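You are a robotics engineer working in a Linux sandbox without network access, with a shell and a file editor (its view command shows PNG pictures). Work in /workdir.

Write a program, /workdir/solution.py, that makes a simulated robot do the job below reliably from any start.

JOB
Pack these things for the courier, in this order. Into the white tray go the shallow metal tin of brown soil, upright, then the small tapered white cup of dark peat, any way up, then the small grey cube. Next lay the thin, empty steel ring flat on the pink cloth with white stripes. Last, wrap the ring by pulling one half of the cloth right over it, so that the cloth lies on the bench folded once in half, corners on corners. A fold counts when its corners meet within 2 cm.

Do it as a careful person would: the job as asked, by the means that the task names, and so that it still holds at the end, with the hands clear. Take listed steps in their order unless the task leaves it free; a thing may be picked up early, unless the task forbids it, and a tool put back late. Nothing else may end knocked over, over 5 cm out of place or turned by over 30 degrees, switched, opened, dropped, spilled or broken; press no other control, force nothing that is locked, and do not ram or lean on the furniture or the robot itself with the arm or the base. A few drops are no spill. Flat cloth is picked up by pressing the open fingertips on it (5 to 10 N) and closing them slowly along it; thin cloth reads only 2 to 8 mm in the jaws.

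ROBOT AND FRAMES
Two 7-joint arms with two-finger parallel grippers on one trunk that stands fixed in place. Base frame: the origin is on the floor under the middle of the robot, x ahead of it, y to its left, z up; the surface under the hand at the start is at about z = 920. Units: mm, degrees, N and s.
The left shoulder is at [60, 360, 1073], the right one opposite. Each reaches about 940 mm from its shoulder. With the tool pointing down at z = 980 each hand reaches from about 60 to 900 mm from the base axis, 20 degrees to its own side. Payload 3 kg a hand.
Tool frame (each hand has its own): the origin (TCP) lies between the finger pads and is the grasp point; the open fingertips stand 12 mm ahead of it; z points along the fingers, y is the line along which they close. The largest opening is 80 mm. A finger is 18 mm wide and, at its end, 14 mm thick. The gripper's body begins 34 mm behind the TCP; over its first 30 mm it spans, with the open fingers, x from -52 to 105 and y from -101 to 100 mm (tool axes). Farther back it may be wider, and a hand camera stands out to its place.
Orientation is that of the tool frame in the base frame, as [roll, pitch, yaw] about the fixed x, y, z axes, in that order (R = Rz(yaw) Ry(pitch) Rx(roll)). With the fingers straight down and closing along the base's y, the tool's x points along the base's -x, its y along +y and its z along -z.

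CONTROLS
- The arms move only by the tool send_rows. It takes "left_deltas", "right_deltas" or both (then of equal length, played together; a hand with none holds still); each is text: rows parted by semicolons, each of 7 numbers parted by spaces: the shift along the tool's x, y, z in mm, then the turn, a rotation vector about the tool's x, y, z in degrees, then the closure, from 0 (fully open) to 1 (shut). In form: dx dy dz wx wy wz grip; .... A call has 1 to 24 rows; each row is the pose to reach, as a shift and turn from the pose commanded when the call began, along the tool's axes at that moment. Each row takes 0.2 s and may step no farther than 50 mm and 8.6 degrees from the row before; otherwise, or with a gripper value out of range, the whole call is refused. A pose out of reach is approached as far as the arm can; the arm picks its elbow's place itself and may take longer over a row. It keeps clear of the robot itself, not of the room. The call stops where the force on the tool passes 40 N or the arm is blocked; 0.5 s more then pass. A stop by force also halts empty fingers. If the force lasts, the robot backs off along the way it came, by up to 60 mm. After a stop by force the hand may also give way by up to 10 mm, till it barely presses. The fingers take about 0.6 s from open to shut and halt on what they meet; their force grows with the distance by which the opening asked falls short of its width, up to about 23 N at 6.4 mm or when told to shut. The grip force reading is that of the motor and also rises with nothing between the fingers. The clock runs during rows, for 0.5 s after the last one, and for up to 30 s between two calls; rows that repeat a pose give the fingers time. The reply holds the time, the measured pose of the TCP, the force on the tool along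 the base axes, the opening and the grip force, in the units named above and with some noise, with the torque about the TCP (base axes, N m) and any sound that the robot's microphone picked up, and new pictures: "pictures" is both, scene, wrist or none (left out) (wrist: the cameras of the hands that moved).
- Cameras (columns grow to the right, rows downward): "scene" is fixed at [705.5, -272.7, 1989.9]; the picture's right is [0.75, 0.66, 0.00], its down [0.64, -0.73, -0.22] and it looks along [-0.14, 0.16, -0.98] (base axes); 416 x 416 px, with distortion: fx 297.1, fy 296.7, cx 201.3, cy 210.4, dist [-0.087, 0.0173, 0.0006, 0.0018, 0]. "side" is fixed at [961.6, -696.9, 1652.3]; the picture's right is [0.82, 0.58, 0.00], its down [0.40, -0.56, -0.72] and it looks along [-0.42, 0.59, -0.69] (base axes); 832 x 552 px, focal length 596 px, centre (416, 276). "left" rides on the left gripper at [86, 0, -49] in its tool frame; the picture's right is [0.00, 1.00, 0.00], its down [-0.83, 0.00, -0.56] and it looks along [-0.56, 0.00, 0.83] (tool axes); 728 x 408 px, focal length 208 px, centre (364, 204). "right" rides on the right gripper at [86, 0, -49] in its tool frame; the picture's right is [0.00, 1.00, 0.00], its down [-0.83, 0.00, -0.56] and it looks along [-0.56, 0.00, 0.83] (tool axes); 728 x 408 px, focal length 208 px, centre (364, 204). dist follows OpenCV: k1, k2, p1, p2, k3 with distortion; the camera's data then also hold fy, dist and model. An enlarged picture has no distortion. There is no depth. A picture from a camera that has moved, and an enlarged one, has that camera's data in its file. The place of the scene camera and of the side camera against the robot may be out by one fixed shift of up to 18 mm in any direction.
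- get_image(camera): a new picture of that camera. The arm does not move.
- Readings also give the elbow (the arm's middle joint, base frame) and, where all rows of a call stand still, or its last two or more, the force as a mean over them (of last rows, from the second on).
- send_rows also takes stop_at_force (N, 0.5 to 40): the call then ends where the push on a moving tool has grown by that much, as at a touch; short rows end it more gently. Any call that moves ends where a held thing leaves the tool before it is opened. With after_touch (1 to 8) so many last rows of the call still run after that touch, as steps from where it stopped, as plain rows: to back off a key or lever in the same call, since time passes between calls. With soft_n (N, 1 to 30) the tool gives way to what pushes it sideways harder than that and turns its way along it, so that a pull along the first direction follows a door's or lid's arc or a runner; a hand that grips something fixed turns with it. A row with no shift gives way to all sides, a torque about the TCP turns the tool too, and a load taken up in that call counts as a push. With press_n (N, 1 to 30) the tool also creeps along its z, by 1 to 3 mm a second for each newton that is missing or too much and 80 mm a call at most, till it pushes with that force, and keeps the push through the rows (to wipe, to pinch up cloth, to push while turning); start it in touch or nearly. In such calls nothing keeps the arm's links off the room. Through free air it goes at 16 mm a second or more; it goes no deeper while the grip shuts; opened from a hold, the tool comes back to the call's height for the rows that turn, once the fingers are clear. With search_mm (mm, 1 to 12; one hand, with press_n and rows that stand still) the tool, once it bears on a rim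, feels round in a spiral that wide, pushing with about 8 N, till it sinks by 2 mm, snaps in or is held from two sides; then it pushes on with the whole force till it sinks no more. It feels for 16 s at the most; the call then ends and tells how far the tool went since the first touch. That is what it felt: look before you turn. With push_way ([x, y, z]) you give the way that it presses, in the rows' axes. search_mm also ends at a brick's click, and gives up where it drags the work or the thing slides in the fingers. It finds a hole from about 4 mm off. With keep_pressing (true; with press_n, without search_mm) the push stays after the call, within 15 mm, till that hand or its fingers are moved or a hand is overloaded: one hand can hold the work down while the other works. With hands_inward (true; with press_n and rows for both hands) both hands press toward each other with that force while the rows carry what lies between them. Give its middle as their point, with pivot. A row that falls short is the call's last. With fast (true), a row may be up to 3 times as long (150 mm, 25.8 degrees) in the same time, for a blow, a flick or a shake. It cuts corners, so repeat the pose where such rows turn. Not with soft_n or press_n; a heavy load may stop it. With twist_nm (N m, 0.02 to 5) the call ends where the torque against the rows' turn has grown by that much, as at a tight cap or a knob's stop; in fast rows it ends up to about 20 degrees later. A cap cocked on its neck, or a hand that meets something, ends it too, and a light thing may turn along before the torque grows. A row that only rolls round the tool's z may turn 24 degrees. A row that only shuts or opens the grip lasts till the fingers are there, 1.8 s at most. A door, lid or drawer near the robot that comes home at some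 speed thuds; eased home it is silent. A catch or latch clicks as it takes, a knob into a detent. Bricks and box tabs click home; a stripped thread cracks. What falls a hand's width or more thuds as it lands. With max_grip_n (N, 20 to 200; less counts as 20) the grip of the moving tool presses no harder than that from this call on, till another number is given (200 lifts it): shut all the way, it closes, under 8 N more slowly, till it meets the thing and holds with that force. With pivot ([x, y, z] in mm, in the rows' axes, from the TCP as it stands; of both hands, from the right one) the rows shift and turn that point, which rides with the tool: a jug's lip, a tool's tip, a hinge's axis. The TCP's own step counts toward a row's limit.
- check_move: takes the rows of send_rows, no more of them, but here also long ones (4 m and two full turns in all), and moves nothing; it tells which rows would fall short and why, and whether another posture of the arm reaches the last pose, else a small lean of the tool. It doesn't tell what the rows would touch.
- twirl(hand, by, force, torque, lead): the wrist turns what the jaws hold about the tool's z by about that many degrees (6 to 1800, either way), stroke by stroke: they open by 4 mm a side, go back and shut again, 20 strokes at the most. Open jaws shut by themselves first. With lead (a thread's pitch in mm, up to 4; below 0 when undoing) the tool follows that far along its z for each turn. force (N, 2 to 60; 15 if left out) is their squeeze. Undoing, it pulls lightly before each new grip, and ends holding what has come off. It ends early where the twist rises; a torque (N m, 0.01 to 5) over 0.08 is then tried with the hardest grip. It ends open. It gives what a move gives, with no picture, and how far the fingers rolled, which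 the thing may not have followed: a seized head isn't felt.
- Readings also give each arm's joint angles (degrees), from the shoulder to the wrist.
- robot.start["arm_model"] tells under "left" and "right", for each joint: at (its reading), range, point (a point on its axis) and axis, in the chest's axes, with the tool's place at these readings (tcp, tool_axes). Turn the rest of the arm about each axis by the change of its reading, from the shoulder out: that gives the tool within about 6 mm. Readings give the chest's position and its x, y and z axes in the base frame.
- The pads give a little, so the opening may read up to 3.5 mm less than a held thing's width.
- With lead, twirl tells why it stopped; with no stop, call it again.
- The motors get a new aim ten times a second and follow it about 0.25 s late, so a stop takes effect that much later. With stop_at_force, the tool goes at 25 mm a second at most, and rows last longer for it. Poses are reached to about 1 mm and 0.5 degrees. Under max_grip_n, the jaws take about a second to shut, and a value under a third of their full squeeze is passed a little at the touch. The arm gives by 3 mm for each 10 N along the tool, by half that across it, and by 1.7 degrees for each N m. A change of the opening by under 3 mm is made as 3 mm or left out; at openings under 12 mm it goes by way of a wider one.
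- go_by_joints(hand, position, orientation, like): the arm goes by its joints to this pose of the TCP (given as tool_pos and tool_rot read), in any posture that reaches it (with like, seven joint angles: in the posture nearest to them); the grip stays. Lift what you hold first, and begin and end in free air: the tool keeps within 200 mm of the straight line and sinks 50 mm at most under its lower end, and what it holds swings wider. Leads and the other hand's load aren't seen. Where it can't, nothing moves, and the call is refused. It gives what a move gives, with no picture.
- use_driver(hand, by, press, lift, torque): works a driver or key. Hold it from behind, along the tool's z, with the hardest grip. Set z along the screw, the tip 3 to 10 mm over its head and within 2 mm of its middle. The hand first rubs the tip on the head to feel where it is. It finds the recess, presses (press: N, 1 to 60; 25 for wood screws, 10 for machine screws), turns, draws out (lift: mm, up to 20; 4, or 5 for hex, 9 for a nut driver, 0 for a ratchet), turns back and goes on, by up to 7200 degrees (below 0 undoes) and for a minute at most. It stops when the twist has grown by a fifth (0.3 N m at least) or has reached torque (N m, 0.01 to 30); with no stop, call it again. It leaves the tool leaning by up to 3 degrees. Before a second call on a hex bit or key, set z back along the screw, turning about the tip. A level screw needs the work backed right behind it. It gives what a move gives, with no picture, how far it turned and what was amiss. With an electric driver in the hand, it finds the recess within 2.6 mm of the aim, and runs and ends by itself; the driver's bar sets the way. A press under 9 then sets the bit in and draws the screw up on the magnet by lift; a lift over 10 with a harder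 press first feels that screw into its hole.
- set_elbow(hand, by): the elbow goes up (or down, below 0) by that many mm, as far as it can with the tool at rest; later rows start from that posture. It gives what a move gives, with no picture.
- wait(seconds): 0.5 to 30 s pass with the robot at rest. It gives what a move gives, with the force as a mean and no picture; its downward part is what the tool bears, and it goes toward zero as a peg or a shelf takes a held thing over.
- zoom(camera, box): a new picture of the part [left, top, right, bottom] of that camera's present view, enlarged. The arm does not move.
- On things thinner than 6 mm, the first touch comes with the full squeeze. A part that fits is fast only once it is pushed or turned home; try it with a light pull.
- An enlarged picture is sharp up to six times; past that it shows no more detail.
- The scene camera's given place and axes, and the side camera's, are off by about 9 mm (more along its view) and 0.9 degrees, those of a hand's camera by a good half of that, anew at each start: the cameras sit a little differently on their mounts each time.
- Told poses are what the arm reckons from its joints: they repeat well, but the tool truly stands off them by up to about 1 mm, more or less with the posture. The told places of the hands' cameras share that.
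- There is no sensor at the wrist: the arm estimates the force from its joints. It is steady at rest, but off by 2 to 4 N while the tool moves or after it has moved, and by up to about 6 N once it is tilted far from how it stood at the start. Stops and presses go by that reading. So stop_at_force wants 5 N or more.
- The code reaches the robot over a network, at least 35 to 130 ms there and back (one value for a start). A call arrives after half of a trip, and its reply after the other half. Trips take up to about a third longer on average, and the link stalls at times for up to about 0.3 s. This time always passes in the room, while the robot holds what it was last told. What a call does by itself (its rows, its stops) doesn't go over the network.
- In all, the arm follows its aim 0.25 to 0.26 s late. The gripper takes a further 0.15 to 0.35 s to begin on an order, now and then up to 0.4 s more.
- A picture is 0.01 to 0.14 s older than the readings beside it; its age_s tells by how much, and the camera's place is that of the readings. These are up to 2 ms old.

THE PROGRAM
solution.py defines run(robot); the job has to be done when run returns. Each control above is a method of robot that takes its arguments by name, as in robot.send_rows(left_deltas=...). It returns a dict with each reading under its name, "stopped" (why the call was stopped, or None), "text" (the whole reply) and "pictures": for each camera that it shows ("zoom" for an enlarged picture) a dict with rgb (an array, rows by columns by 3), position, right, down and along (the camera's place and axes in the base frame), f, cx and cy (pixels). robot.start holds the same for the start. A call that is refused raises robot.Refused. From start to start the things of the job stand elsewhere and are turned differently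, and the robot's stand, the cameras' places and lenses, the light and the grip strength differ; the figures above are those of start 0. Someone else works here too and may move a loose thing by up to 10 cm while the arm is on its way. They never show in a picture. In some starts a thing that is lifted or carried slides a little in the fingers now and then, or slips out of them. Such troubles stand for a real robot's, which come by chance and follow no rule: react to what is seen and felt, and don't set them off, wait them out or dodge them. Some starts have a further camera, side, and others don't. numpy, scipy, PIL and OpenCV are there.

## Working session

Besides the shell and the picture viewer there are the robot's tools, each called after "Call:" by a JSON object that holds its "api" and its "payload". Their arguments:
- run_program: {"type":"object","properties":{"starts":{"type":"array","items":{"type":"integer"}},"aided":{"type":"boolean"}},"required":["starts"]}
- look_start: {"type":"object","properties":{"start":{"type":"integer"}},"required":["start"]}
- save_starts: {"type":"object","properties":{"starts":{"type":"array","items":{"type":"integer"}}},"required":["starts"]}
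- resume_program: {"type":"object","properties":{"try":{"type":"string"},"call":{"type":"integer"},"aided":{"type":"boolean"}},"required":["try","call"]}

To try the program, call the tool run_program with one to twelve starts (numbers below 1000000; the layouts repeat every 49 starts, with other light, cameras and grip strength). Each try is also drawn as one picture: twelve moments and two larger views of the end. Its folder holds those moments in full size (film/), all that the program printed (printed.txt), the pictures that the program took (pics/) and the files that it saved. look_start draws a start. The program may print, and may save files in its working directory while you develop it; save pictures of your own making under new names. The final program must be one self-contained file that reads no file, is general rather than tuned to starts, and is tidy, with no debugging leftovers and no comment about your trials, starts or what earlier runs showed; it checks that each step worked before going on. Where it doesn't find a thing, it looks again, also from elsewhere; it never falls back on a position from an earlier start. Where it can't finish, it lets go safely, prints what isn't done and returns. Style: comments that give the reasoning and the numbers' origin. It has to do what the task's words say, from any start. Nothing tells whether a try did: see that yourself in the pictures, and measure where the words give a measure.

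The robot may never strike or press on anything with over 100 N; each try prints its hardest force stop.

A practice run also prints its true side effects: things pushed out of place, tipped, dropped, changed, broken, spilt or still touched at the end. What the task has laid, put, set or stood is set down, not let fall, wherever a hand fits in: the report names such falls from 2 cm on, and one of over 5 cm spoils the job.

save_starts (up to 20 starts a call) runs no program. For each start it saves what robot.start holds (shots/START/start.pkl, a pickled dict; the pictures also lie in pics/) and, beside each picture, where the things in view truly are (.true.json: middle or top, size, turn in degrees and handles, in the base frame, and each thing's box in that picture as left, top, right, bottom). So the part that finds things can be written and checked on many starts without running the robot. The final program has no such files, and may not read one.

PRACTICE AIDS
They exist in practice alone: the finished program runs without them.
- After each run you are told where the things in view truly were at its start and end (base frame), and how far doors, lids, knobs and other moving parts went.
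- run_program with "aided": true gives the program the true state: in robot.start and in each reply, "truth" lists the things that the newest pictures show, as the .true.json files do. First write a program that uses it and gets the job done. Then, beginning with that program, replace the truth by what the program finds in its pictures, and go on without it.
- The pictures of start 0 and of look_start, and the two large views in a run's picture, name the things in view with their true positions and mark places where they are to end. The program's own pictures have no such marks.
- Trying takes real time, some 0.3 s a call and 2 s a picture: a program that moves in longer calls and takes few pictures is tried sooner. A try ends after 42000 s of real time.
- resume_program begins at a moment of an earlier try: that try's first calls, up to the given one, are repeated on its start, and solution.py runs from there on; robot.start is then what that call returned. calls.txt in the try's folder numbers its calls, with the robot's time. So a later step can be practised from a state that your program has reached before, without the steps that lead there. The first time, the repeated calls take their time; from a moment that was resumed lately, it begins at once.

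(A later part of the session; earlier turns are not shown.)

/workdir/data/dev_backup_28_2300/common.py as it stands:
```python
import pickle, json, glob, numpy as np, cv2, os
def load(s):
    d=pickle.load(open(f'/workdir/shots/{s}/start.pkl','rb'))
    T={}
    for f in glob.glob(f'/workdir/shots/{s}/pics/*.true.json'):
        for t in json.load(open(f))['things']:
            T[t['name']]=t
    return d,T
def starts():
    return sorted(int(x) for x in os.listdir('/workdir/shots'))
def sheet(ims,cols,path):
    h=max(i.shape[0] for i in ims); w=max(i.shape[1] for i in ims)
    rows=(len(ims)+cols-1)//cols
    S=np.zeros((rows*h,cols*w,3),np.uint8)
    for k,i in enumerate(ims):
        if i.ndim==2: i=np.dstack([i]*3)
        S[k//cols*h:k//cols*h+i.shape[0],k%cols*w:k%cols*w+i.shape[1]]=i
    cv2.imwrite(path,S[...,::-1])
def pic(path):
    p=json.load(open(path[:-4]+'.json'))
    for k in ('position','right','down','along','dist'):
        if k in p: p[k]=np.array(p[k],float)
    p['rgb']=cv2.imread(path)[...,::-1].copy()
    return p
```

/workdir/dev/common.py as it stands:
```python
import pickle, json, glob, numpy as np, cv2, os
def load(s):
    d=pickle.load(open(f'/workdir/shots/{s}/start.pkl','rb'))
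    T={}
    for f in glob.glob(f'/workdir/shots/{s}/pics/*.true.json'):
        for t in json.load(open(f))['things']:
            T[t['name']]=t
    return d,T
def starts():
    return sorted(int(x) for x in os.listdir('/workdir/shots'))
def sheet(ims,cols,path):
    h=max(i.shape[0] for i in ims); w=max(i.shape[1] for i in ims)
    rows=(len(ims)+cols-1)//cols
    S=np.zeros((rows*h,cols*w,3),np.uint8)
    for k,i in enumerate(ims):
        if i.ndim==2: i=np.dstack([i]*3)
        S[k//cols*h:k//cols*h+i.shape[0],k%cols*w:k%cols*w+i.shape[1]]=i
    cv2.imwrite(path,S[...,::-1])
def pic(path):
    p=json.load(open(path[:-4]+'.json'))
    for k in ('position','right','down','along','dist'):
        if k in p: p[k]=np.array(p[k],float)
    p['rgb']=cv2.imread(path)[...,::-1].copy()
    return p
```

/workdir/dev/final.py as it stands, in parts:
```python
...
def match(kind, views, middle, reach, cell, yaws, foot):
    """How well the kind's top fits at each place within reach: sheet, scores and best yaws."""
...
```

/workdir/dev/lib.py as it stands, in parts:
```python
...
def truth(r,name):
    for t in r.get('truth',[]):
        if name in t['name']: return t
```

Call:
{"api": "run_program", "payload": {"starts": [87,50,63,53,68,76], "aided": true}}

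```text
start 87: the program ran to its end; ended at 192 s after 120 calls; force stops 0; side effects: none; picture: runs/057_start87/film.png
truly, at the start (base frame, mm): wet soil tin middle [527.0, 152.0, 934.0], turned -54.0 degrees; sample tray middle [779.0, 41.0, 935.0], turned -135.0 degrees; peat crucible middle [684.0, 166.0, 940.0], turned 95.0 degrees; test mortar cube middle [668.0, 278.0, 945.0], turned 4.0 degrees; specimen ring middle [621.0, -339.0, 930.0], turned 99.0 degrees; dish cloth middle [523.0, -129.0, 921.0], its own corners [[525.0, 94.0, 921.0], [310.0, -119.0, 921.0], [519.0, -339.0, 921.0], [734.0, -127.0, 921.0]], 100% lying open; island right side top [636.0, -141.0, 920.0], turned -135.0 degrees; rubber stamp middle [820.0, -424.0, 959.0], turned -45.0 degrees
truly, at the end (base frame, mm): wet soil tin middle [746.0, 58.0, 938.0], turned -69.0 degrees; sample tray middle [779.0, 41.0, 935.0], turned -135.0 degrees; peat crucible middle [783.0, 1.0, 944.0], turned -69.0 degrees; test mortar cube middle [821.0, 68.0, 949.0], turned -146.0 degrees; specimen ring middle [497.0, -148.0, 931.0], turned 99.0 degrees; dish cloth middle [477.0, -173.0, 925.0], its own corners [[314.0, -115.0, 925.0], [318.0, -111.0, 921.0], [525.0, -331.0, 921.0], [528.0, -324.0, 930.0]], 51% lying open; island right side top [636.0, -141.0, 920.0], turned -135.0 degrees; rubber bung middle [935.0, -30.0, 934.0], turned -135.0 degrees
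ok Done: finding the things.
 Done: the tin into the tray.
 Done: the cup into the tray.
 Done: the cube into the tray.
 Done: the ring onto the cloth.
 Done: the fold over the ring.
 Done: the last look at the tray.

start 50: the program ran to its end; ended at 204 s after 143 calls; force stops 0; side effects: bung was pushed out of place; booking tray was pushed out of place; picture: runs/057_start50/film.png
truly, at the start (base frame, mm): wet soil tin middle [386.0, 203.0, 934.0], turned 9.0 degrees; sample tray middle [569.0, 159.0, 935.0], turned 4.0 degrees; peat crucible middle [416.0, 130.0, 940.0], turned 168.0 degrees; test mortar cube middle [422.0, 290.0, 945.0], turned -90.0 degrees; specimen ring middle [817.0, 20.0, 930.0], turned -51.0 degrees; dish cloth middle [511.0, -121.0, 921.0], its own corners [[355.0, 37.0, 921.0], [353.0, -265.0, 921.0], [657.0, -274.0, 921.0], [659.0, 29.0, 921.0]], 100% lying open; island right side top [600.0, -50.0, 920.0], turned -90.0 degrees; rubber bung middle [725.0, 240.0, 934.0], turned -90.0 degrees; rubber stamp middle [930.0, -120.0, 959.0], turned 0.0 degrees; red clay sample bag middle [870.0, 180.0, 929.0]
truly, at the end (base frame, mm): wet soil tin middle [680.0, 210.0, 938.0], turned 4.0 degrees; sample tray middle [696.0, 241.0, 935.0], turned 0.0 degrees; peat crucible middle [669.0, 278.0, 944.0], turned 103.0 degrees; test mortar cube middle [738.0, 245.0, 949.0], turned -118.0 degrees; specimen ring middle [542.0, -117.0, 931.0], turned -57.0 degrees; dish cloth middle [572.0, -122.0, 925.0], its own corners [[656.0, 25.0, 929.0], [641.0, -269.0, 924.0], [644.0, -269.0, 921.0], [644.0, 32.0, 921.0]], 51% lying open; island right side top [600.0, -50.0, 920.0], turned -90.0 degrees; rubber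 bung middle [804.0, 266.0, 934.0], turned -161.0 degrees; red clay sample bag middle [876.0, 184.0, 930.0]
truly, parts that move: core cabinet left drawer slides from 0 (shut) to 360 (open) mm: 0 at the start, 0 to 0 on the way, 0 at the end; core cabinet right drawer slides from 0 (shut) to 360 (open) mm: 0 at the start, 0 to 0 on the way, 0 at the end
ok Done: finding the things.
 Done: the tin into the tray.
 Done: the cup into the tray.
 Trying again: a move was cut short (stopped in row 16 (left hand): the held thing left the tool; the commanded pose is now the measured one).
 Done: the cube into the tray.
 Done: the ring onto the cloth.
 Done: the fold over the ring.
 Done: the last look at the tray.

start 63: the program ran to its end; ended at 168 s after 115 calls; force stops 0; side effects: none; picture: runs/057_start63/film.png
truly, at the start (base frame, mm): wet soil tin middle [454.0, 220.0, 934.0], turned -78.0 degrees; sample tray middle [615.0, 222.0, 935.0], turned 85.0 degrees; peat crucible middle [379.0, 135.0, 940.0], turned -58.0 degrees; test mortar cube middle [472.0, 340.0, 945.0], turned -90.0 degrees; specimen ring middle [820.0, -98.0, 930.0], turned 96.0 degrees; dish cloth middle [561.0, -71.0, 921.0], its own corners [[405.0, 88.0, 921.0], [403.0, -215.0, 921.0], [707.0, -223.0, 921.0], [709.0, 79.0, 921.0]], 100% lying open; island right side top [650.0, 0.0, 920.0], turned -90.0 degrees; rubber bung middle [775.0, 290.0, 934.0], turned -90.0 degrees
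truly, at the end (base frame, mm): wet soil tin middle [580.0, 211.0, 938.0], turned -123.0 degrees; sample tray middle [615.0, 222.0, 935.0], turned 85.0 degrees; peat crucible middle [644.0, 194.0, 944.0], turned -28.0 degrees; test mortar cube middle [632.0, 270.0, 949.0], turned -90.0 degrees; specimen ring middle [524.0, -68.0, 931.0], turned 97.0 degrees; dish cloth middle [491.0, -70.0, 925.0], its own corners [[419.0, 87.0, 921.0], [416.0, -216.0, 921.0], [411.0, -213.0, 926.0], [426.0, 84.0, 925.0]], 51% lying open; island right side top [650.0, 0.0, 920.0], turned -90.0 degrees; rubber bung middle [775.0, 290.0, 934.0], turned -90.0 degrees; red clay sample bag middle [920.0, 230.0, 929.0]
truly, parts that move: core cabinet left drawer slides from 0 (shut) to 360 (open) mm: 0 at the start, 0 to 0 on the way, 0 at the end; core cabinet right drawer slides from 0 (shut) to 360 (open) mm: 0 at the start, 0 to 0 on the way, 0 at the end
ok Done: finding the things.
 Done: the tin into the tray.
 Done: the cup into the tray.
 Done: the cube into the tray.
 Done: the ring onto the cloth.
 Done: the fold over the ring.
 Done: the last look at the tray.

start 53: the program ran to its end; ended at 177 s after 118 calls; force stops 0; side effects: none; picture: runs/057_start53/film.png
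truly, at the start (base frame, mm): wet soil tin middle [771.0, 296.0, 934.0], turned -168.0 degrees; sample tray middle [779.0, 22.0, 935.0], turned -137.0 degrees; peat crucible middle [656.0, -61.0, 940.0], turned 126.0 degrees; test mortar cube middle [653.0, 192.0, 945.0], turned -163.0 degrees; specimen ring middle [618.0, -486.0, 930.0], turned 2.0 degrees; dish cloth middle [523.0, -199.0, 921.0], its own corners [[525.0, 23.0, 921.0], [310.0, -190.0, 921.0], [519.0, -410.0, 921.0], [734.0, -198.0, 921.0]], 100% lying open; island right side top [636.0, -212.0, 920.0], turned -135.0 degrees
truly, at the end (base frame, mm): wet soil tin middle [748.0, 48.0, 938.0], turned -168.0 degrees; sample tray middle [779.0, 22.0, 935.0], turned -137.0 degrees; peat crucible middle [752.0, -26.0, 944.0], turned 137.0 degrees; test mortar cube middle [818.0, 28.0, 949.0], turned 1.0 degrees; specimen ring middle [500.0, -220.0, 931.0], turned 10.0 degrees; dish cloth middle [478.0, -244.0, 925.0], its own corners [[314.0, -187.0, 922.0], [320.0, -184.0, 921.0], [530.0, -401.0, 921.0], [526.0, -397.0, 925.0]], 50% lying open; island right side top [636.0, -212.0, 920.0], turned -135.0 degrees; rubber bung middle [936.0, -101.0, 934.0], turned -135.0 degrees
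truly, parts that move: core cabinet right drawer slides from 0 (shut) to 360 (open) mm: 0 at the start, 0 to 0 on the way, 0 at the end
ok Done: finding the things.
 Done: the tin into the tray.
 Done: the cup into the tray.
 Done: the cube into the tray.
 Done: the ring onto the cloth.
 Done: the fold over the ring.
 Done: the last look at the tray.

start 68: the program ran to its end; ended at 177 s after 115 calls; force stops 0; side effects: none; picture: runs/057_start68/film.png
truly, at the start (base frame, mm): wet soil tin middle [387.0, 118.0, 934.0], turned 15.0 degrees; sample tray middle [636.0, 105.0, 935.0], turned -168.0 degrees; peat crucible middle [471.0, 96.0, 940.0], turned 59.0 degrees; test mortar cube middle [488.0, 240.0, 945.0], turned -90.0 degrees; specimen ring middle [850.0, -138.0, 930.0], turned 71.0 degrees; dish cloth middle [561.0, -171.0, 921.0], its own corners [[405.0, -13.0, 921.0], [403.0, -315.0, 921.0], [707.0, -324.0, 921.0], [709.0, -21.0, 921.0]], 100% lying open; island right side top [650.0, -100.0, 920.0], turned -90.0 degrees; rubber bung middle [790.0, 190.0, 934.0], turned -90.0 degrees; red clay sample bag middle [920.0, 130.0, 929.0]
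truly, at the end (base frame, mm): wet soil tin middle [631.0, 69.0, 938.0], turned -45.0 degrees; sample tray middle [636.0, 105.0, 935.0], turned -168.0 degrees; peat crucible middle [606.0, 131.0, 944.0], turned 45.0 degrees; test mortar cube middle [682.0, 127.0, 949.0], turned 16.0 degrees; specimen ring middle [522.0, -164.0, 931.0], turned 69.0 degrees; dish cloth middle [488.0, -164.0, 925.0], its own corners [[420.0, -5.0, 921.0], [406.0, -307.0, 921.0], [406.0, -306.0, 927.0], [428.0, -9.0, 924.0]], 50% lying open; island right side top [650.0, -100.0, 920.0], turned -90.0 degrees; rubber bung middle [790.0, 190.0, 934.0], turned -90.0 degrees; red clay sample bag middle [920.0, 130.0, 929.0]
truly, parts that move: core cabinet left drawer slides from 0 (shut) to 360 (open) mm: 0 at the start, 0 to 0 on the way, 0 at the end; core cabinet right drawer slides from 0 (shut) to 360 (open) mm: 0 at the start, 0 to 0 on the way, 0 at the end
ok Done: finding the things.
 Done: the tin into the tray.
 Done: the cup into the tray.
 Done: the cube into the tray.
 Done: the ring onto the cloth.
 Done: the fold over the ring.
 Done: the last look at the tray.

start 76: the program ran to its end; ended at 212 s after 137 calls; force stops 0; side effects: none; picture: runs/057_start76/film.png
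truly, at the start (base frame, mm): wet soil tin middle [442.0, 91.0, 934.0], turned -74.0 degrees; sample tray middle [580.0, 63.0, 935.0], turned -90.0 degrees; peat crucible middle [365.0, -13.0, 940.0], turned 75.0 degrees; test mortar cube middle [375.0, 398.0, 945.0], turned 72.0 degrees; specimen ring middle [726.0, 0.0, 930.0], turned -89.0 degrees; dish cloth middle [561.0, -221.0, 921.0], its own corners [[405.0, -63.0, 921.0], [403.0, -365.0, 921.0], [707.0, -374.0, 921.0], [709.0, -71.0, 921.0]], 100% lying open; island right side top [650.0, -150.0, 920.0], turned -90.0 degrees; rubber bung middle [740.0, 123.0, 934.0], turned -90.0 degrees
truly, at the end (base frame, mm): wet soil tin middle [545.0, 57.0, 938.0], turned -74.0 degrees; sample tray middle [580.0, 63.0, 935.0], turned -90.0 degrees; peat crucible middle [611.0, 36.0, 944.0], turned 31.0 degrees; test mortar cube middle [600.0, 108.0, 949.0], turned -3.0 degrees; specimen ring middle [522.0, -213.0, 931.0], turned -92.0 degrees; dish cloth middle [490.0, -214.0, 925.0], its own corners [[426.0, -52.0, 921.0], [407.0, -353.0, 921.0], [411.0, -360.0, 928.0], [424.0, -63.0, 923.0]], 52% lying open; island right side top [650.0, -150.0, 920.0], turned -90.0 degrees; rubber bung middle [740.0, 123.0, 934.0], turned -90.0 degrees; red clay sample bag middle [920.0, 80.0, 929.0]
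truly, parts that move: core cabinet left drawer slides from 0 (shut) to 360 (open) mm: 0 at the start, 0 to 0 on the way, 0 at the end; core cabinet right drawer slides from 0 (shut) to 360 (open) mm: 0 at the start, 0 to 0 on the way, 0 at the end
ok Done: finding the things.
 Done: the tin into the tray.
 Done: the cup into the tray.
 Done: the cube into the tray.
 Done: the ring onto the cloth.
 Trying again: a hand lost the cloth.
 Done: the fold over the ring.
 Done: the last look at the tray.
```

```bash
cd /workdir; awk '/Done: the cup/,/Done: the cube/' runs/057_start50/log.txt | cut -c1-200
```

```text
Done: the cup into the tray.
approach cube left [422.7 290.4 955.  -91.3  20.   66. ] [616.3 176.4 959.   13.7  20.   60. ]
    #44 check every row is in reach
    #45 t70.9 rows 6 l [ 423.2  291.4 1014.8] F[ 2.  0. -1.] w66.1 g0 
    #46 check every row is in reach
  update tray [568.7 158.4] 3.78 0.56 [ 0.1 -1.6]
  update tin [558.1 124.3] 0.00 0.68 [-0.2  1.7]
  update cube [421.7 290. ] 89.46 0.78 [-1.  -0.3]
  update cup [541.1 193.1] 0.00 0.57 [-0.4  2.6]
    #50 t76.3 rows 13 l [422.1 289.8 955.3] F[ 0.  1. -0.] w66.1 g0 
    #51 t77.8 rows 1 l [422.  289.9 955.3] F[ 0.  1. -0.] w49.9 g31 
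width 49.90
    #52 t80.1 rows 6 l [421.3 290.1 999.5] F[ 1.  1. -4.] w49.5 g31 
      TRUTH test mortar cube [421. 292. 963.] yaw -90.0 tilt 0
STALE [616.6 174.4]
put [ 546.3  126.9  959.  -105.5   20.    60. ]
    #53 check every row is in reach
    #54 t84.7 rows 16 l [546.3 126.6 998.9] F[ 0.  1. -4.] w49.5 g31 
      TRUTH wet soil tin [661. 135. 938.] yaw 15.0 tilt 0
      TRUTH sample tray [669. 170. 935.] yaw 10.0 tilt 0
      TRUTH peat crucible [637. 200. 944.] yaw 113.0 tilt 0
      TRUTH test mortar cube [546. 129. 963.] yaw -105.0 tilt 1
      TRUTH rubber bung [766. 247. 934.] yaw -101.0 tilt 0
  update tray [669.  168.1] 9.17 0.48 [100.3   9.7]
  update cup [637.2 200.2] 0.00 0.82 [-1.   0.1]
put [695.1 159.3 959.  -30.5  20.   60. ]
    #57 check every row is in reach
    #58 t90.4 rows 16 l [ 694.5  159.1 1000.6] F[ 1. -1.  1.] w39.4 g0 stopped in row 16 (left hand): the held thing left the tool; the comma
      TRUTH wet soil tin [680. 210. 938.] yaw 4.0 tilt 0
      TRUTH sample tray [696. 241. 935.] yaw 0.0 tilt 0
      TRUTH peat crucible [669. 278. 944.] yaw 103.0 tilt 0
      TRUTH test mortar cube [764.  94. 948.] yaw -68.0 tilt 8
      TRUTH rubber bung [804. 266. 934.] yaw -161.0 tilt 0
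      TRUTH red clay sample bag [876. 184. 930.]
      TRUTH test mortar cube [771.  96. 945.] yaw -63.0 tilt 0
Trying again: a move was cut short (stopped in row 16 (left hand): the held thing left the tool; the commanded pose is now the measured one).
    #60 t92.6 rows 3 l [ 694.4  158.9 1024.6] F[ 0.  1. -1.] w0.0 g24 
    #61 t93.9 rows 1 l [ 694.4  158.9 1024.6] F[-0.  1. -1.] w65.8 g0 
    #62 t94.6 rows 1 l [ 694.5  159.2 1024.9] F[ 0.  1. -1.] w65.8 g0 
    #63 check every row is in reach
    #64 t96.4 rows 6 l [ 631.7  178.  1151.3] F[ 0. -0.  0.] w79.8 g0 
  update tray [696.8 239.4] 179.61 0.53 [27.8 71.3]
  update ring [815.6  19.2] 0.00 0.82 [-3.6  0. ]
  update cup [669.3 277.9] 0.00 0.64 [-1.6  1.6]
  search cube False 0 [771.1  95.5] 27.23 0.73
approach cube left [767.1  92.5 966.   37.2   0.   71.7] [725.5 246.5 970.  -37.8   0.   60. ]
    #67 check every row is in reach
    #68 t106.1 rows 10 l [ 767.5   93.1 1013.3] F[ 1.  0. -1.] w70.8 g0 
    #69 check every row is in reach
  update tray [686.4 234.6] 89.53 0.33 [-10.4  -4.7]
    still there
  update cube [772.   96.6] 27.23 0.62 [0.9 1.1]
  update ring [817.8  19.5] 0.00 0.86 [2.2 0.3]
  update cup [669.3 281.5] 0.00 0.73 [-0.   3.7]
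cube top 0.96 [772.   96.6] 27.23 0.62
approach cube left [772.   96.6 967.5  47.2  10.   75.8] [680.3 209.6 971.5  62.2  10.   60. ]
    #73 check every row is in reach
    #74 t114.7 rows 4 l [ 772.2   96.2 1016.2] F[-0. -0. -0.] w75.8 g0 
    #75 check every row is in reach
  update tray [696.2 242.2] 179.61 0.48 [-0.6  2.9]
  update cube [772.7  97.1] 27.23 0.67 [0.7 0.5]
  update ring [818.1  19.7] 0.00 0.86 [0.3 0.2]
  update cup [669.4 281.8] 0.00 0.72 [ 0.7 -2.6]
    #78 t119.2 rows 11 l [773.   97.4 967. ] F[0. 1. 1.] w75.8 g0 
    #79 t120.8 rows 1 l [773.3  96.9 967.4] F[1. 0. 0.] w49.9 g32 
      TRUTH test mortar cube [774.  98. 945.] yaw -43.0 tilt 0
width 49.90
    #80 t122.5 rows 6 l [ 772.    97.3 1012.4] F[-0. -0. -4.] w49.9 g31 
      TRUTH test mortar cube [773.  98. 990.] yaw -43.0 tilt 0
put [679.7 212.4 971.5  62.2  10.   60. ]
    #81 check every row is in reach
    #82 t125.6 rows 10 l [ 680.4  213.  1012.7] F[-1.  1. -3.] w49.9 g31 
      TRUTH test mortar cube [681. 215. 990.] yaw -28.0 tilt 1
  update tray [696.4 241.1] 180.15 0.52 [ 0.1 -1.1]
  update cup [571.2 189.1] 0.00 0.23 [-98.  -91.4]
  update tin [675.2 204.8] 0.00 0.00 [57.8 32.3]
    #85 t128.5 rows 10 l [679.2 211.9 999.6] F[-1. -0. -1.] w49.9 g31 stopped in row 6 (left hand): the force on the tool changed by as much
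      TRUTH test mortar cube [680. 213. 977.] yaw -28.0 tilt 0
short 29.13
    #86 t129.7 rows 3 l [ 680.7  213.1 1012.5] F[-0. -0. -5.] w49.9 g31 
      TRUTH test mortar cube [681. 215. 990.] yaw -28.0 tilt 0
    #87 check every row is in reach
    #88 t132.4 rows 10 l [ 772.6   96.7 1008.1] F[ 0.  0. -2.] w49.9 g31 
      TRUTH test mortar cube [773.  98. 986.] yaw -43.0 tilt 0
  update tray [686.  235.7] 89.53 0.45 [-10.4  -5.4]
    still there
  update cup [669.5 281.9] 0.00 0.70 [0.3 1.4]
  update tin [681.5 212.4] 0.00 0.69 [64.1 39.9]
put [737.1 245.5 971.5 -27.8  10.   60. ]
    #91 check every row is in reach
    #92 t140.1 rows 20 l [ 737.5  245.5 1011.8] F[ 0.  1. -3.] w49.9 g31 
      TRUTH test mortar cube [738. 245. 986.] yaw -118.0 tilt 0
  update tray [694.8 241.1] 180.15 0.44 [-1.6  0. ]
    still there
  update cup [668.8 278. ] 0.00 0.82 [-0.7 -3.9]
  update tin [680.2 209.5] 0.00 0.74 [-1.3 -3. ]
    #95 t145.9 rows 10 l [737.3 245.3 974.8] F[ 0.  1. -3.] w49.9 g31 stopped in row 10 (left hand): the force on the tool changed by as muc
      TRUTH test mortar cube [738. 245. 949.] yaw -118.0 tilt 0
short 4.33
    #96 t147.1 rows 1 l [737.4 245.3 974.8] F[ 0.  1. -1.] w59.8 g0 
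    #97 t148.7 rows 5 l [ 736.7  245.3 1024.7] F[-0. -0. -0.] w59.8 g0 
  update tray [695.7 241.3] 180.15 0.54 [-0.7  0.2]
  update cube [690.5 364.8] 0.00 0.37 [-45.9 119.1]
    still there
  update cup [669.3 278.2] 0.00 0.82 [1.2 0. ]
  update tin [680.8 209.8] 0.00 0.72 [1.3 0.1]
Done: the cube into the tray.
```

View /workdir/runs/057_start50/film.png

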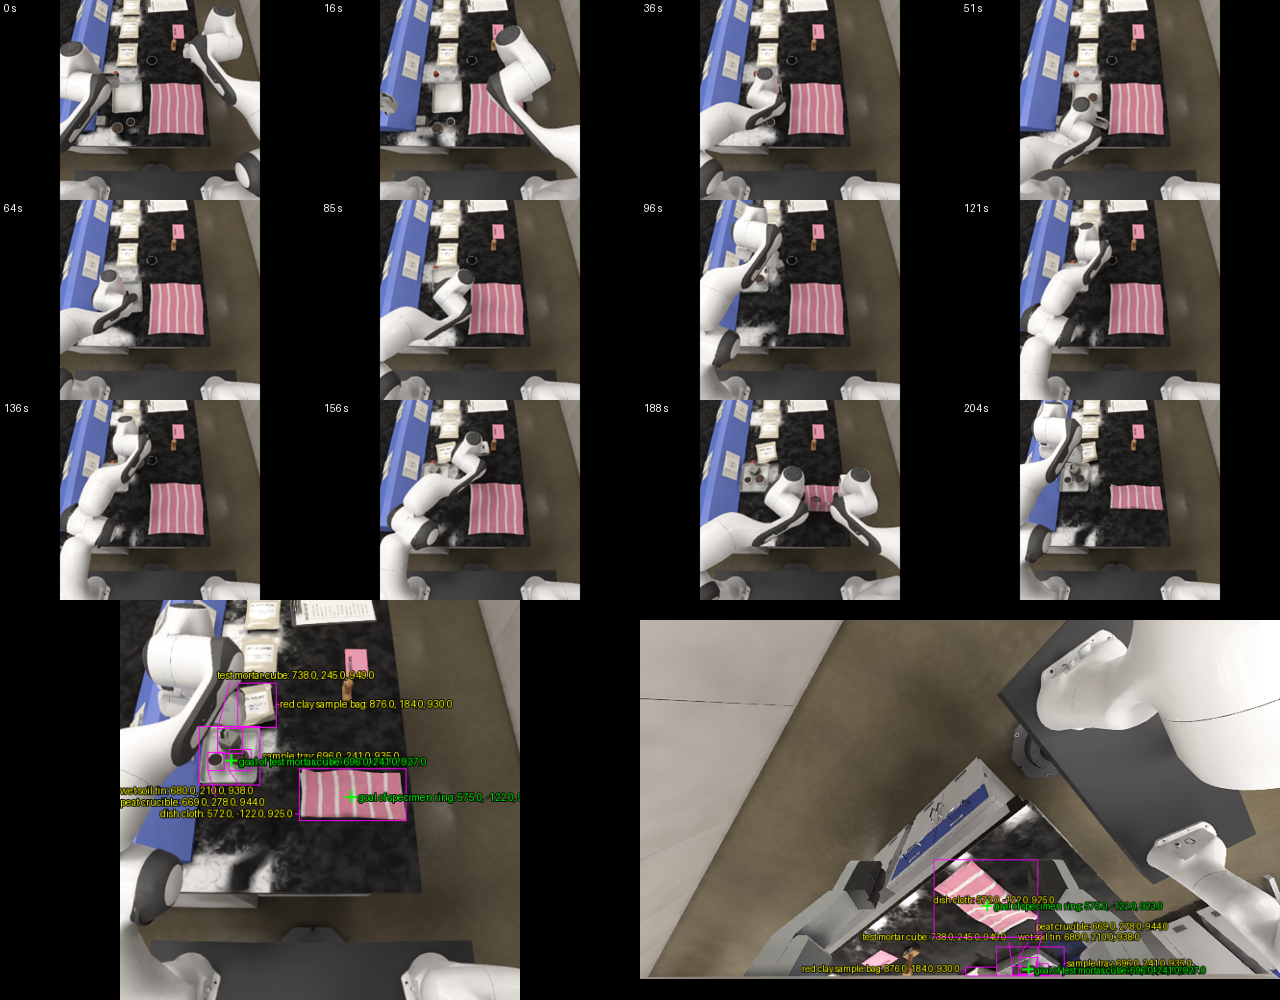

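```bash
cd /workdir; cat > dev/t_slide.py <<'E'
import glob,re,numpy as np
np.set_printoptions(precision=0,suppress=True,linewidth=200)
N={'tin':'wet soil tin','cup':'peat crucible','cube':'test mortar cube','ring':'specimen ring'}
tot=0
for d in sorted(glob.glob('/workdir/runs/0*_start*/log.txt')):
    L=open(d).read().split('\n'); truth={}; kind=None; state=None; ev=[]
    recs=[]
    for l in L:
        m=re.match(r'\s+TRUTH (.*?) \[([^\]]*)\](?: yaw (\S+) tilt (\S+))?',l)
        if m:
            v=np.array(m.group(2).split(),float)
            if len(v)==3:
                truth[m.group(1)]=np.r_[v,float(m.group(4)) if m.group(4) not in(None,'None') else 0]
                if recs and kind and m.group(1)==N[kind] and recs[-1].get('fresh'): recs[-1]['t']=truth[m.group(1)]
            continue
        if recs: recs[-1]['fresh']=False
        if l.startswith('approach'): kind=l.split()[1]
        m=re.match(r'\s+#(\d+) t\S+ rows \d+ [lr] \[([^\]]*)\] F\[[^\]]*\] w(\S+) g(\S+) $',l) or re.match(r'\s+#(\d+) t\S+ rows \d+ [lr] \[([^\]]*)\] F\[[^\]]*\] w(\S+) g(\S+) stopped',l)
        if m and kind and N[kind] in truth: recs.append(dict(n=int(m.group(1)),p=np.array(m.group(2).split(),float),w=float(m.group(3)),g=float(m.group(4)),t=truth[N[kind]],k=kind,fresh=True,stop='stopped' in l))
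        if l.startswith('width ') and recs: recs[-1]['grip']=True
    i=0
    while i<len(recs):
        r=recs[i]; i+=1
        if not r.get('grip'): continue
        tot+=1; o=r['p'][2]-r['t'][2]; seq=[]
        while i<len(recs) and recs[i]['g']>10 and abs(recs[i]['w']-r['w'])<8 and not recs[i].get('grip'):
            q=recs[i]; seq.append((round(q['p'][2]-q['t'][2]-o),round(q['t'][3]),q['w'])); i+=1
        if seq and max(s[0] for s in seq)>3: print(d.split('/')[3],r['k'],'#%d'%r['n'],r['w'],seq,'LOST' if i<len(recs) and recs[i]['stop'] else '')
print(tot)
E
python dev/t_slide.py | cut -c1-170
```

```text
018_start246 cup #33 42.4 [(0, 1, 42.2), (4, 0, 43.4), (4, 0, 43.4)] 
022_start156 cup #36 44.2 [(46, 0, 44.9), (45, 0, 44.9)] 
022_start156 cube #56 50.2 [(44, 0, 50.2), (46, 0, 50.2)] 
027_start66 tin #145 60.1 [(1, 0, 60.1), (1, 1, 60.1), (1, 0, 60.1), (1, 1, 60.1), (1, 1, 60.1), (1, 0, 60.1), (2, 1, 60.1), (1, 0, 60.1), (1, 0, 60.1), (1, 0, 60.1), (1,
047_start53 cube #163 50.0 [(19, 0, 49.6)] LOST
048_start83 cube #84 49.7 [(2, 90, 49.7), (4, 90, 49.7), (2, 90, 49.7), (2, 90, 49.7), (1, 90, 49.7)] 
057_start50 cube #51 49.9 [(26, 0, 49.5), (26, 1, 49.5)] LOST
879
```

```bash
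cd /workdir; python - <<'E'
from PIL import Image
import pickle,numpy as np,re
ims=[]
for d in('057_start50','057_start63'):
    C=pickle.load(open('runs/%s/calls.pkl'%d,'rb'))
    for i,(n,k,r) in enumerate(C):
        if n=='get_image' and r[k['camera']+'_grasp_force']>10 and r[k['camera']+'_grip_width']>10:
            ims.append(r['pictures'][k['camera']]['rgb'][60:,164:564]); print(d,i,r[k['camera']+'_grip_width'])
W=Image.new('RGB',(1600,348*((len(ims)+3)//4)))
for i,f in enumerate(ims): W.paste(Image.fromarray(f),(400*(i%4),348*(i//4)))
W.save('/tmp/a.png')
E
sed -n 300,420p dev/b_see.py
```

```text
    level, up = heading(tries[:, 3]).T
    along = np.c_[level[:, None] * heading(tries[:, 2]), up]
    edges, coloured, weights = 0, 0, 0.1
    for view in sorted(views, key=lambda view: -view.weight(middles).mean())[:5]:
        image, shown = view.plan(sheet)
        colours, eye, weight = Colours(image), view.frame()[0], view.weight(middles)
        aside = np.cross(eye - middles, along)
        aside /= norm(aside)[:, None]
        frames = np.stack([along, aside, np.cross(along, aside)], 1)
        rays = [middles[:, None] - eye + part @ frames for part in (points, points + tangents, back)]
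        first, second, third = (eye[:2] + ray[..., :2] * (sheet.z - eye[2]) / ray[..., 2:] for ray in rays)
        field = (edge_field(colours.grey, sheet.cell) * shown[..., None])[sheet.cells(first)]
        edges += weight * (field * heading(2 * bearing(second - first) + 180)).sum(-1).mean(1)
        coloured += weight * (colours.inside(kind) & shown)[sheet.cells(third)].mean(1)
        weights += weight * shown[sheet.cells(first)].mean(1)
    # A plain edge has one flank where a bright rim has two; 1.15 puts their scores on one scale.
    return 1.15 * edges / weights * np.minimum(coloured / weights / 0.8, 1)


def soil_ahead(tin, view):
    """The lying tin, turned so that its x is the open end, by the colour of the end that faces the camera."""
    yaw = tin.yaw + 180 * ((view.frame()[0][:2] - tin.xy) @ heading(tin.yaw) < 0)
    # The upper half of that end: the lower one may be hidden by what the tin has rolled against.
    face = Sheet(tin.xy + tin.kind.half[0] * heading(yaw), 4, tin.foot + 0.75 * tin.kind.height, 1.0)
    r, g, b = view.plan(face)[0].mean((0, 1))
    log("    face", r, g, b, min(r - g, g - b) / (r + 5))
    # In soil each channel is 6 to 15 % over the next; the metal base mirrors grey, pink or blue.
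    return replace(tin, yaw=yaw + 180 * (min(r - g, g - b) < 0.025 * (r + 5)))


def spot_lying(kind, views, middle, reach, others):
    """The best match for a lying thing: all places and turns are tried, then the best more finely."""
    span = np.arange(-reach, reach + 1, 5)
    tries = grid(middle[0] + span, middle[1] + span, np.arange(0, kind.period, 15), kind.slopes)
    for other in others:
        tries = tries[other.gap(np.c_[tries[:, :2], np.full(len(tries), BENCH)]) > 8]
        if kind is LEANING_TIN and other.kind is TRAY:  # the rim then lies 15 to 28 mm behind its middle
            tries = tries[abs(other.beside(tries[:, :2] - 21 * heading(tries[:, 2]))) < 8]
    if not len(tries):
        return Thing(kind, middle)
    for cell, kept, step in ((3.0, 100, 2.0), (1.5, 20, 1.0), (1.0, 1, 0.0)):
        scores = match_lying(kind, views, Sheet(middle, reach + 70, BENCH + 2 + kind.half[1], cell), tries)
        best = tries[np.argsort(-scores)[:kept]]
        tries = (best[:, None] + step * grid((-1, 0, 1), (-1, 0, 1), (-3, 0, 3), (-2, 0, 2))).reshape(-1, 4)
    log("    slope", best[0, 3])
    return Thing(kind, best[0, :2], best[0, 2], score=scores.max())


def spot(kind, views, middle, reach, others, foot=BENCH):
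    """The best match for a kind near a place and apart from the others: coarsely, then finely."""
    others = [other for other in others if other.kind != kind]
    if kind.lying:
        return spot_lying(kind, views, middle, reach, others)
    others = [other for other in others if TRAY not in (kind, other.kind)]
    cell = 3.0 if kind is TRAY else 2.0
    step = np.degrees(1.6 * cell / np.hypot(*kind.half))  # moves the corners by 1.6 cells
    origin, scores, yaws = match(kind, views, middle, reach, cell, np.arange(0, kind.period or 1, step), foot)
    places = origin + cell * np.indices(scores.shape).T
    for other in others:
        scores[other.beside(places) < kind.half[1] - 10] = 0
    peaks = np.argwhere((scores == cv2.dilate(scores, np.ones((11, 11), np.uint8))) & (scores > 0.5 * scores.max()))
    best = Thing(kind, np.array(middle[:2], float))
    for row, column in sorted(peaks, key=lambda peak: -scores[tuple(peak)])[:4]:
        near = yaws[row, column] + step * np.linspace(-1, 1, 9) if kind.period else [0.0]
        corner, fine, fine_yaws = match(kind, views, places[row, column], 5, 0.7, near, foot)
        if fine.max() > best.score:
            top = np.argwhere(fine > 0.95 * fine.max()).mean(0)
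            best = Thing(kind, corner + 0.7 * top[::-1], fine_yaws.flat[fine.argmax()], foot, float(fine.max()))
    return best


def cube_marks(view, cube, yaw, tilt):
    """The pores and the writing on the face of the cube at which a tool with this yaw and tilt would point."""
    cube = spot(CUBE, [view], cube.xy, 4, [], cube.foot)  # fitted to this view alone, the camera's errors cancel
    span, half = np.arange(-22, 23), CUBE.height / 2  # 1 mm to a cell, ending 3 mm short of the edges
    points = carried(grid(span, span, [-half]), np.r_[cube.xy, cube.foot + half, yaw, tilt])
    place, frame = view.frame()
    q = ((points - place) @ frame @ view.lens.T).astype(np.float32).reshape(len(span), -1, 3)
    grey = cv2.remap(view.rgb, q[..., :2] / q[..., 2:], None, cv2.INTER_LINEAR).mean(2, dtype=np.float32)
    # A mark is a dark spot under 9 mm wide. The padding makes a dark edge wider than that.
    grey = np.pad(blur(np.log(grey + 10), 1), 8, "edge")
    depth = cv2.morphologyEx(grey, cv2.MORPH_BLACKHAT, cv2.getStructuringElement(cv2.MORPH_ELLIPSE, (9, 9)))
    # The mortar's grain is under 4 % darker. From 7 % on all marks count alike, so a deep one can't outvote the rest.
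    return blur(depth[10:-10, 10:-10].clip(0.04, 0.07) - 0.04, 1.5)


def likeness(marks, others):
    """How alike two faces are, 0 to 1, at the best of four turns and of shifts by up to 4 mm."""
    best = max(cv2.matchTemplate(np.pad(others, 4), np.rot90(marks, turns).copy(), cv2.TM_CCORR).max()
               for turns in range(4))
    return best / (np.linalg.norm(marks) * np.linalg.norm(others) + 1e-9)


def agreed(views, sheet, test):
    """For each cell: in how many views it passes the test, and how many show it."""
    passed, seen = np.zeros((2, sheet.count, sheet.count), int)
    for view in views:
        image, shown = view.plan(sheet)
        passed += test(Colours(image)) & shown
        seen += shown
    return passed, seen


def cloth_patch(views, sheet):
    """The cells that the cloth covers, by the vote of the views, and the cells that they show."""
    votes = np.zeros((sheet.count, sheet.count))
    seen = np.zeros(votes.shape, bool)
    for view in views:
        image, shown = view.plan(sheet)
        colours = Colours(image)
        pink = sheet.grown(sheet.shrunk(colours.pink & shown, 4), 4)
        if pink.any():
            # The stripes, one of them along an edge, are about 12 mm wide; white that is over
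            # 20 mm wide is a glare or the tray.
            white = (colours.grey > 0.65 * np.median(colours.grey[pink])) & ~pink
            white &= ~sheet.grown(sheet.shrunk(white, 10), 12) & sheet.grown(pink, 15)
            votes += view.weight(sheet.points()) * shown * np.where(pink | white, 1, -1)
            seen |= shown
    patch = sheet.shrunk(sheet.grown(votes > 0, 3), 3)
    return largest(sheet.grown(sheet.shrunk(patch, 2), 2)), seen
Traceback (most recent call last):
  File "<stdin>", line 7, in <module>
KeyError: 'left_grasp_force'
```

View /tmp/a.png

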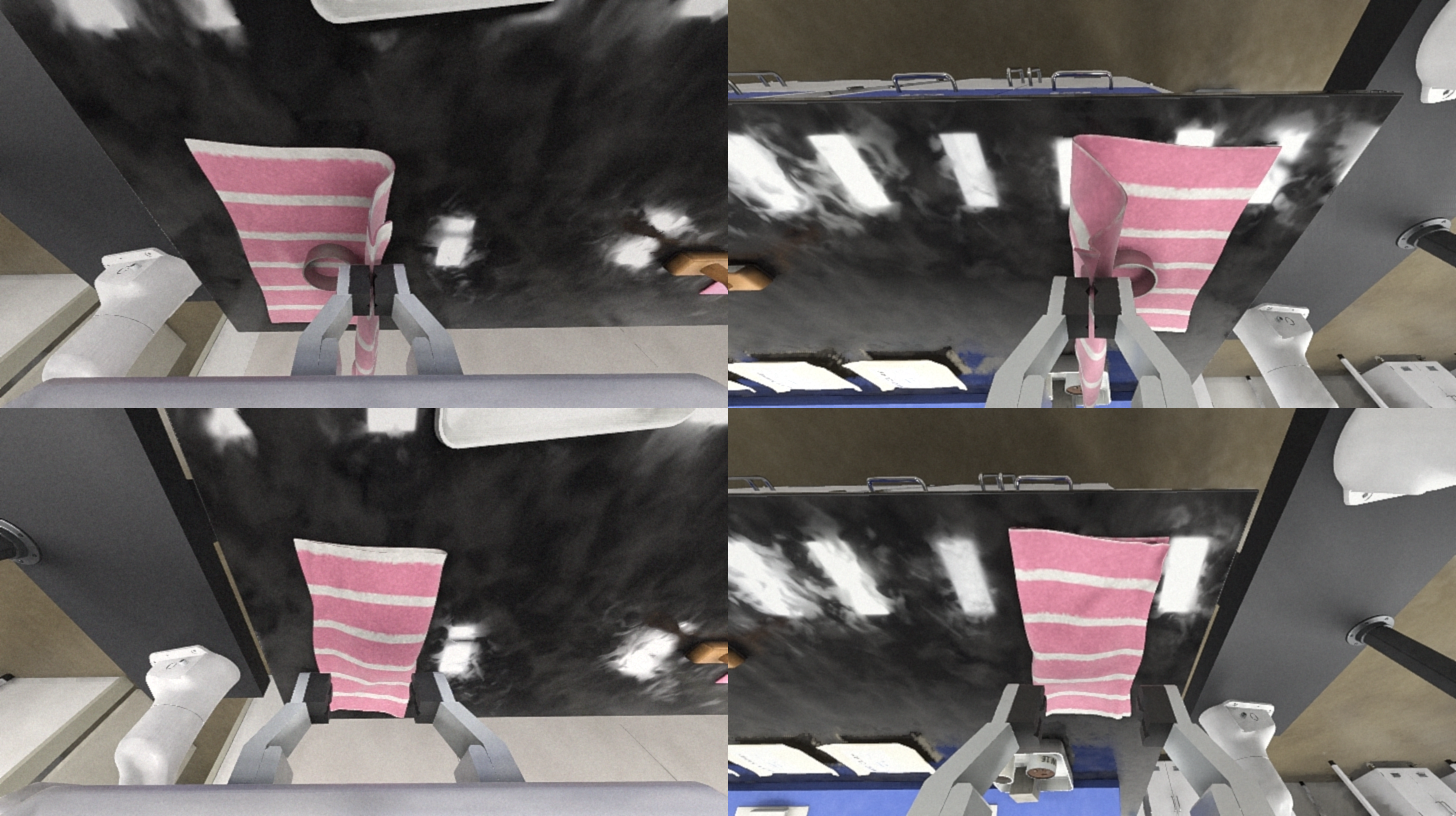

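```bash
cd /workdir; cat dev/replay.py; python - <<'E'
from PIL import Image
import pickle,numpy as np,re
ims=[]
for d in('057_start50','057_start63'):
    C=pickle.load(open('runs/%s/calls.pkl'%d,'rb')); last=None
    for i,(n,k,r) in enumerate(C):
        if 'left_grasp_force' in r: last=r
        if n=='get_image' and last[k['camera']+'_grasp_force']>10 and last[k['camera']+'_grip_width']>10:
            ims.append(r['pictures'][k['camera']]['rgb'][60:,164:564]); print(d,i,last[k['camera']+'_grip_width'])
W=Image.new('RGB',(1600,348*((len(ims)+3)//4)))
for i,f in enumerate(ims): W.paste(Image.fromarray(f),(400*(i%4),348*(i//4)))
W.save('/tmp/b.png')
E
```

```text
"""Offline: rebuild calibrated views for each picture of a recorded run."""
import pickle, numpy as np, cv2, wrap
from common import sheet
G={'log':lambda *a:None,'__name__':'__main__'}; exec(wrap.source(),G); globals().update({k:v for k,v in G.items() if k not in('wrap','__name__')}); wrapa=G['wrap']
np.set_printoptions(precision=1,suppress=True,linewidth=200)
def views_of(path):
    C=pickle.load(open(path,'rb'))
    class R: start=C[0][2]
    rig=Rig(R); V={}
    first=[rig.view(h,C[0][2]['pictures'][h]) for h in HANDS]
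    for n,(name,k,r) in enumerate(C):
        if 'left_tool_pos' in r: rig.note(r)
        if name=='get_image' and k['camera'] in HANDS: V[n]=rig.view(k['camera'],r['pictures'][k['camera']])
        if name=='zoom': V[n]=View(rig.cameras[k['camera']],r['pictures']['zoom'],rig.parts())
        if n==9:
            S=first+list(V.values()); calibrate(S,pink_corners(S,AREA_MIDDLE,AREA_HALF,3).mean(0))
    return C,V
def up(im): return np.ascontiguousarray(im.transpose(1,0,2)[::-1,::-1] if im.ndim==3 else im.T[::-1,::-1])
057_start50 20 58.6
057_start50 37 43.0
057_start50 55 49.5
057_start50 83 49.9
057_start50 89 49.9
057_start50 93 49.9
057_start50 111 58.9
057_start63 20 59.8
057_start63 37 44.4
057_start63 55 50.0
057_start63 61 50.0
057_start63 65 50.0
057_start63 83 63.2
```

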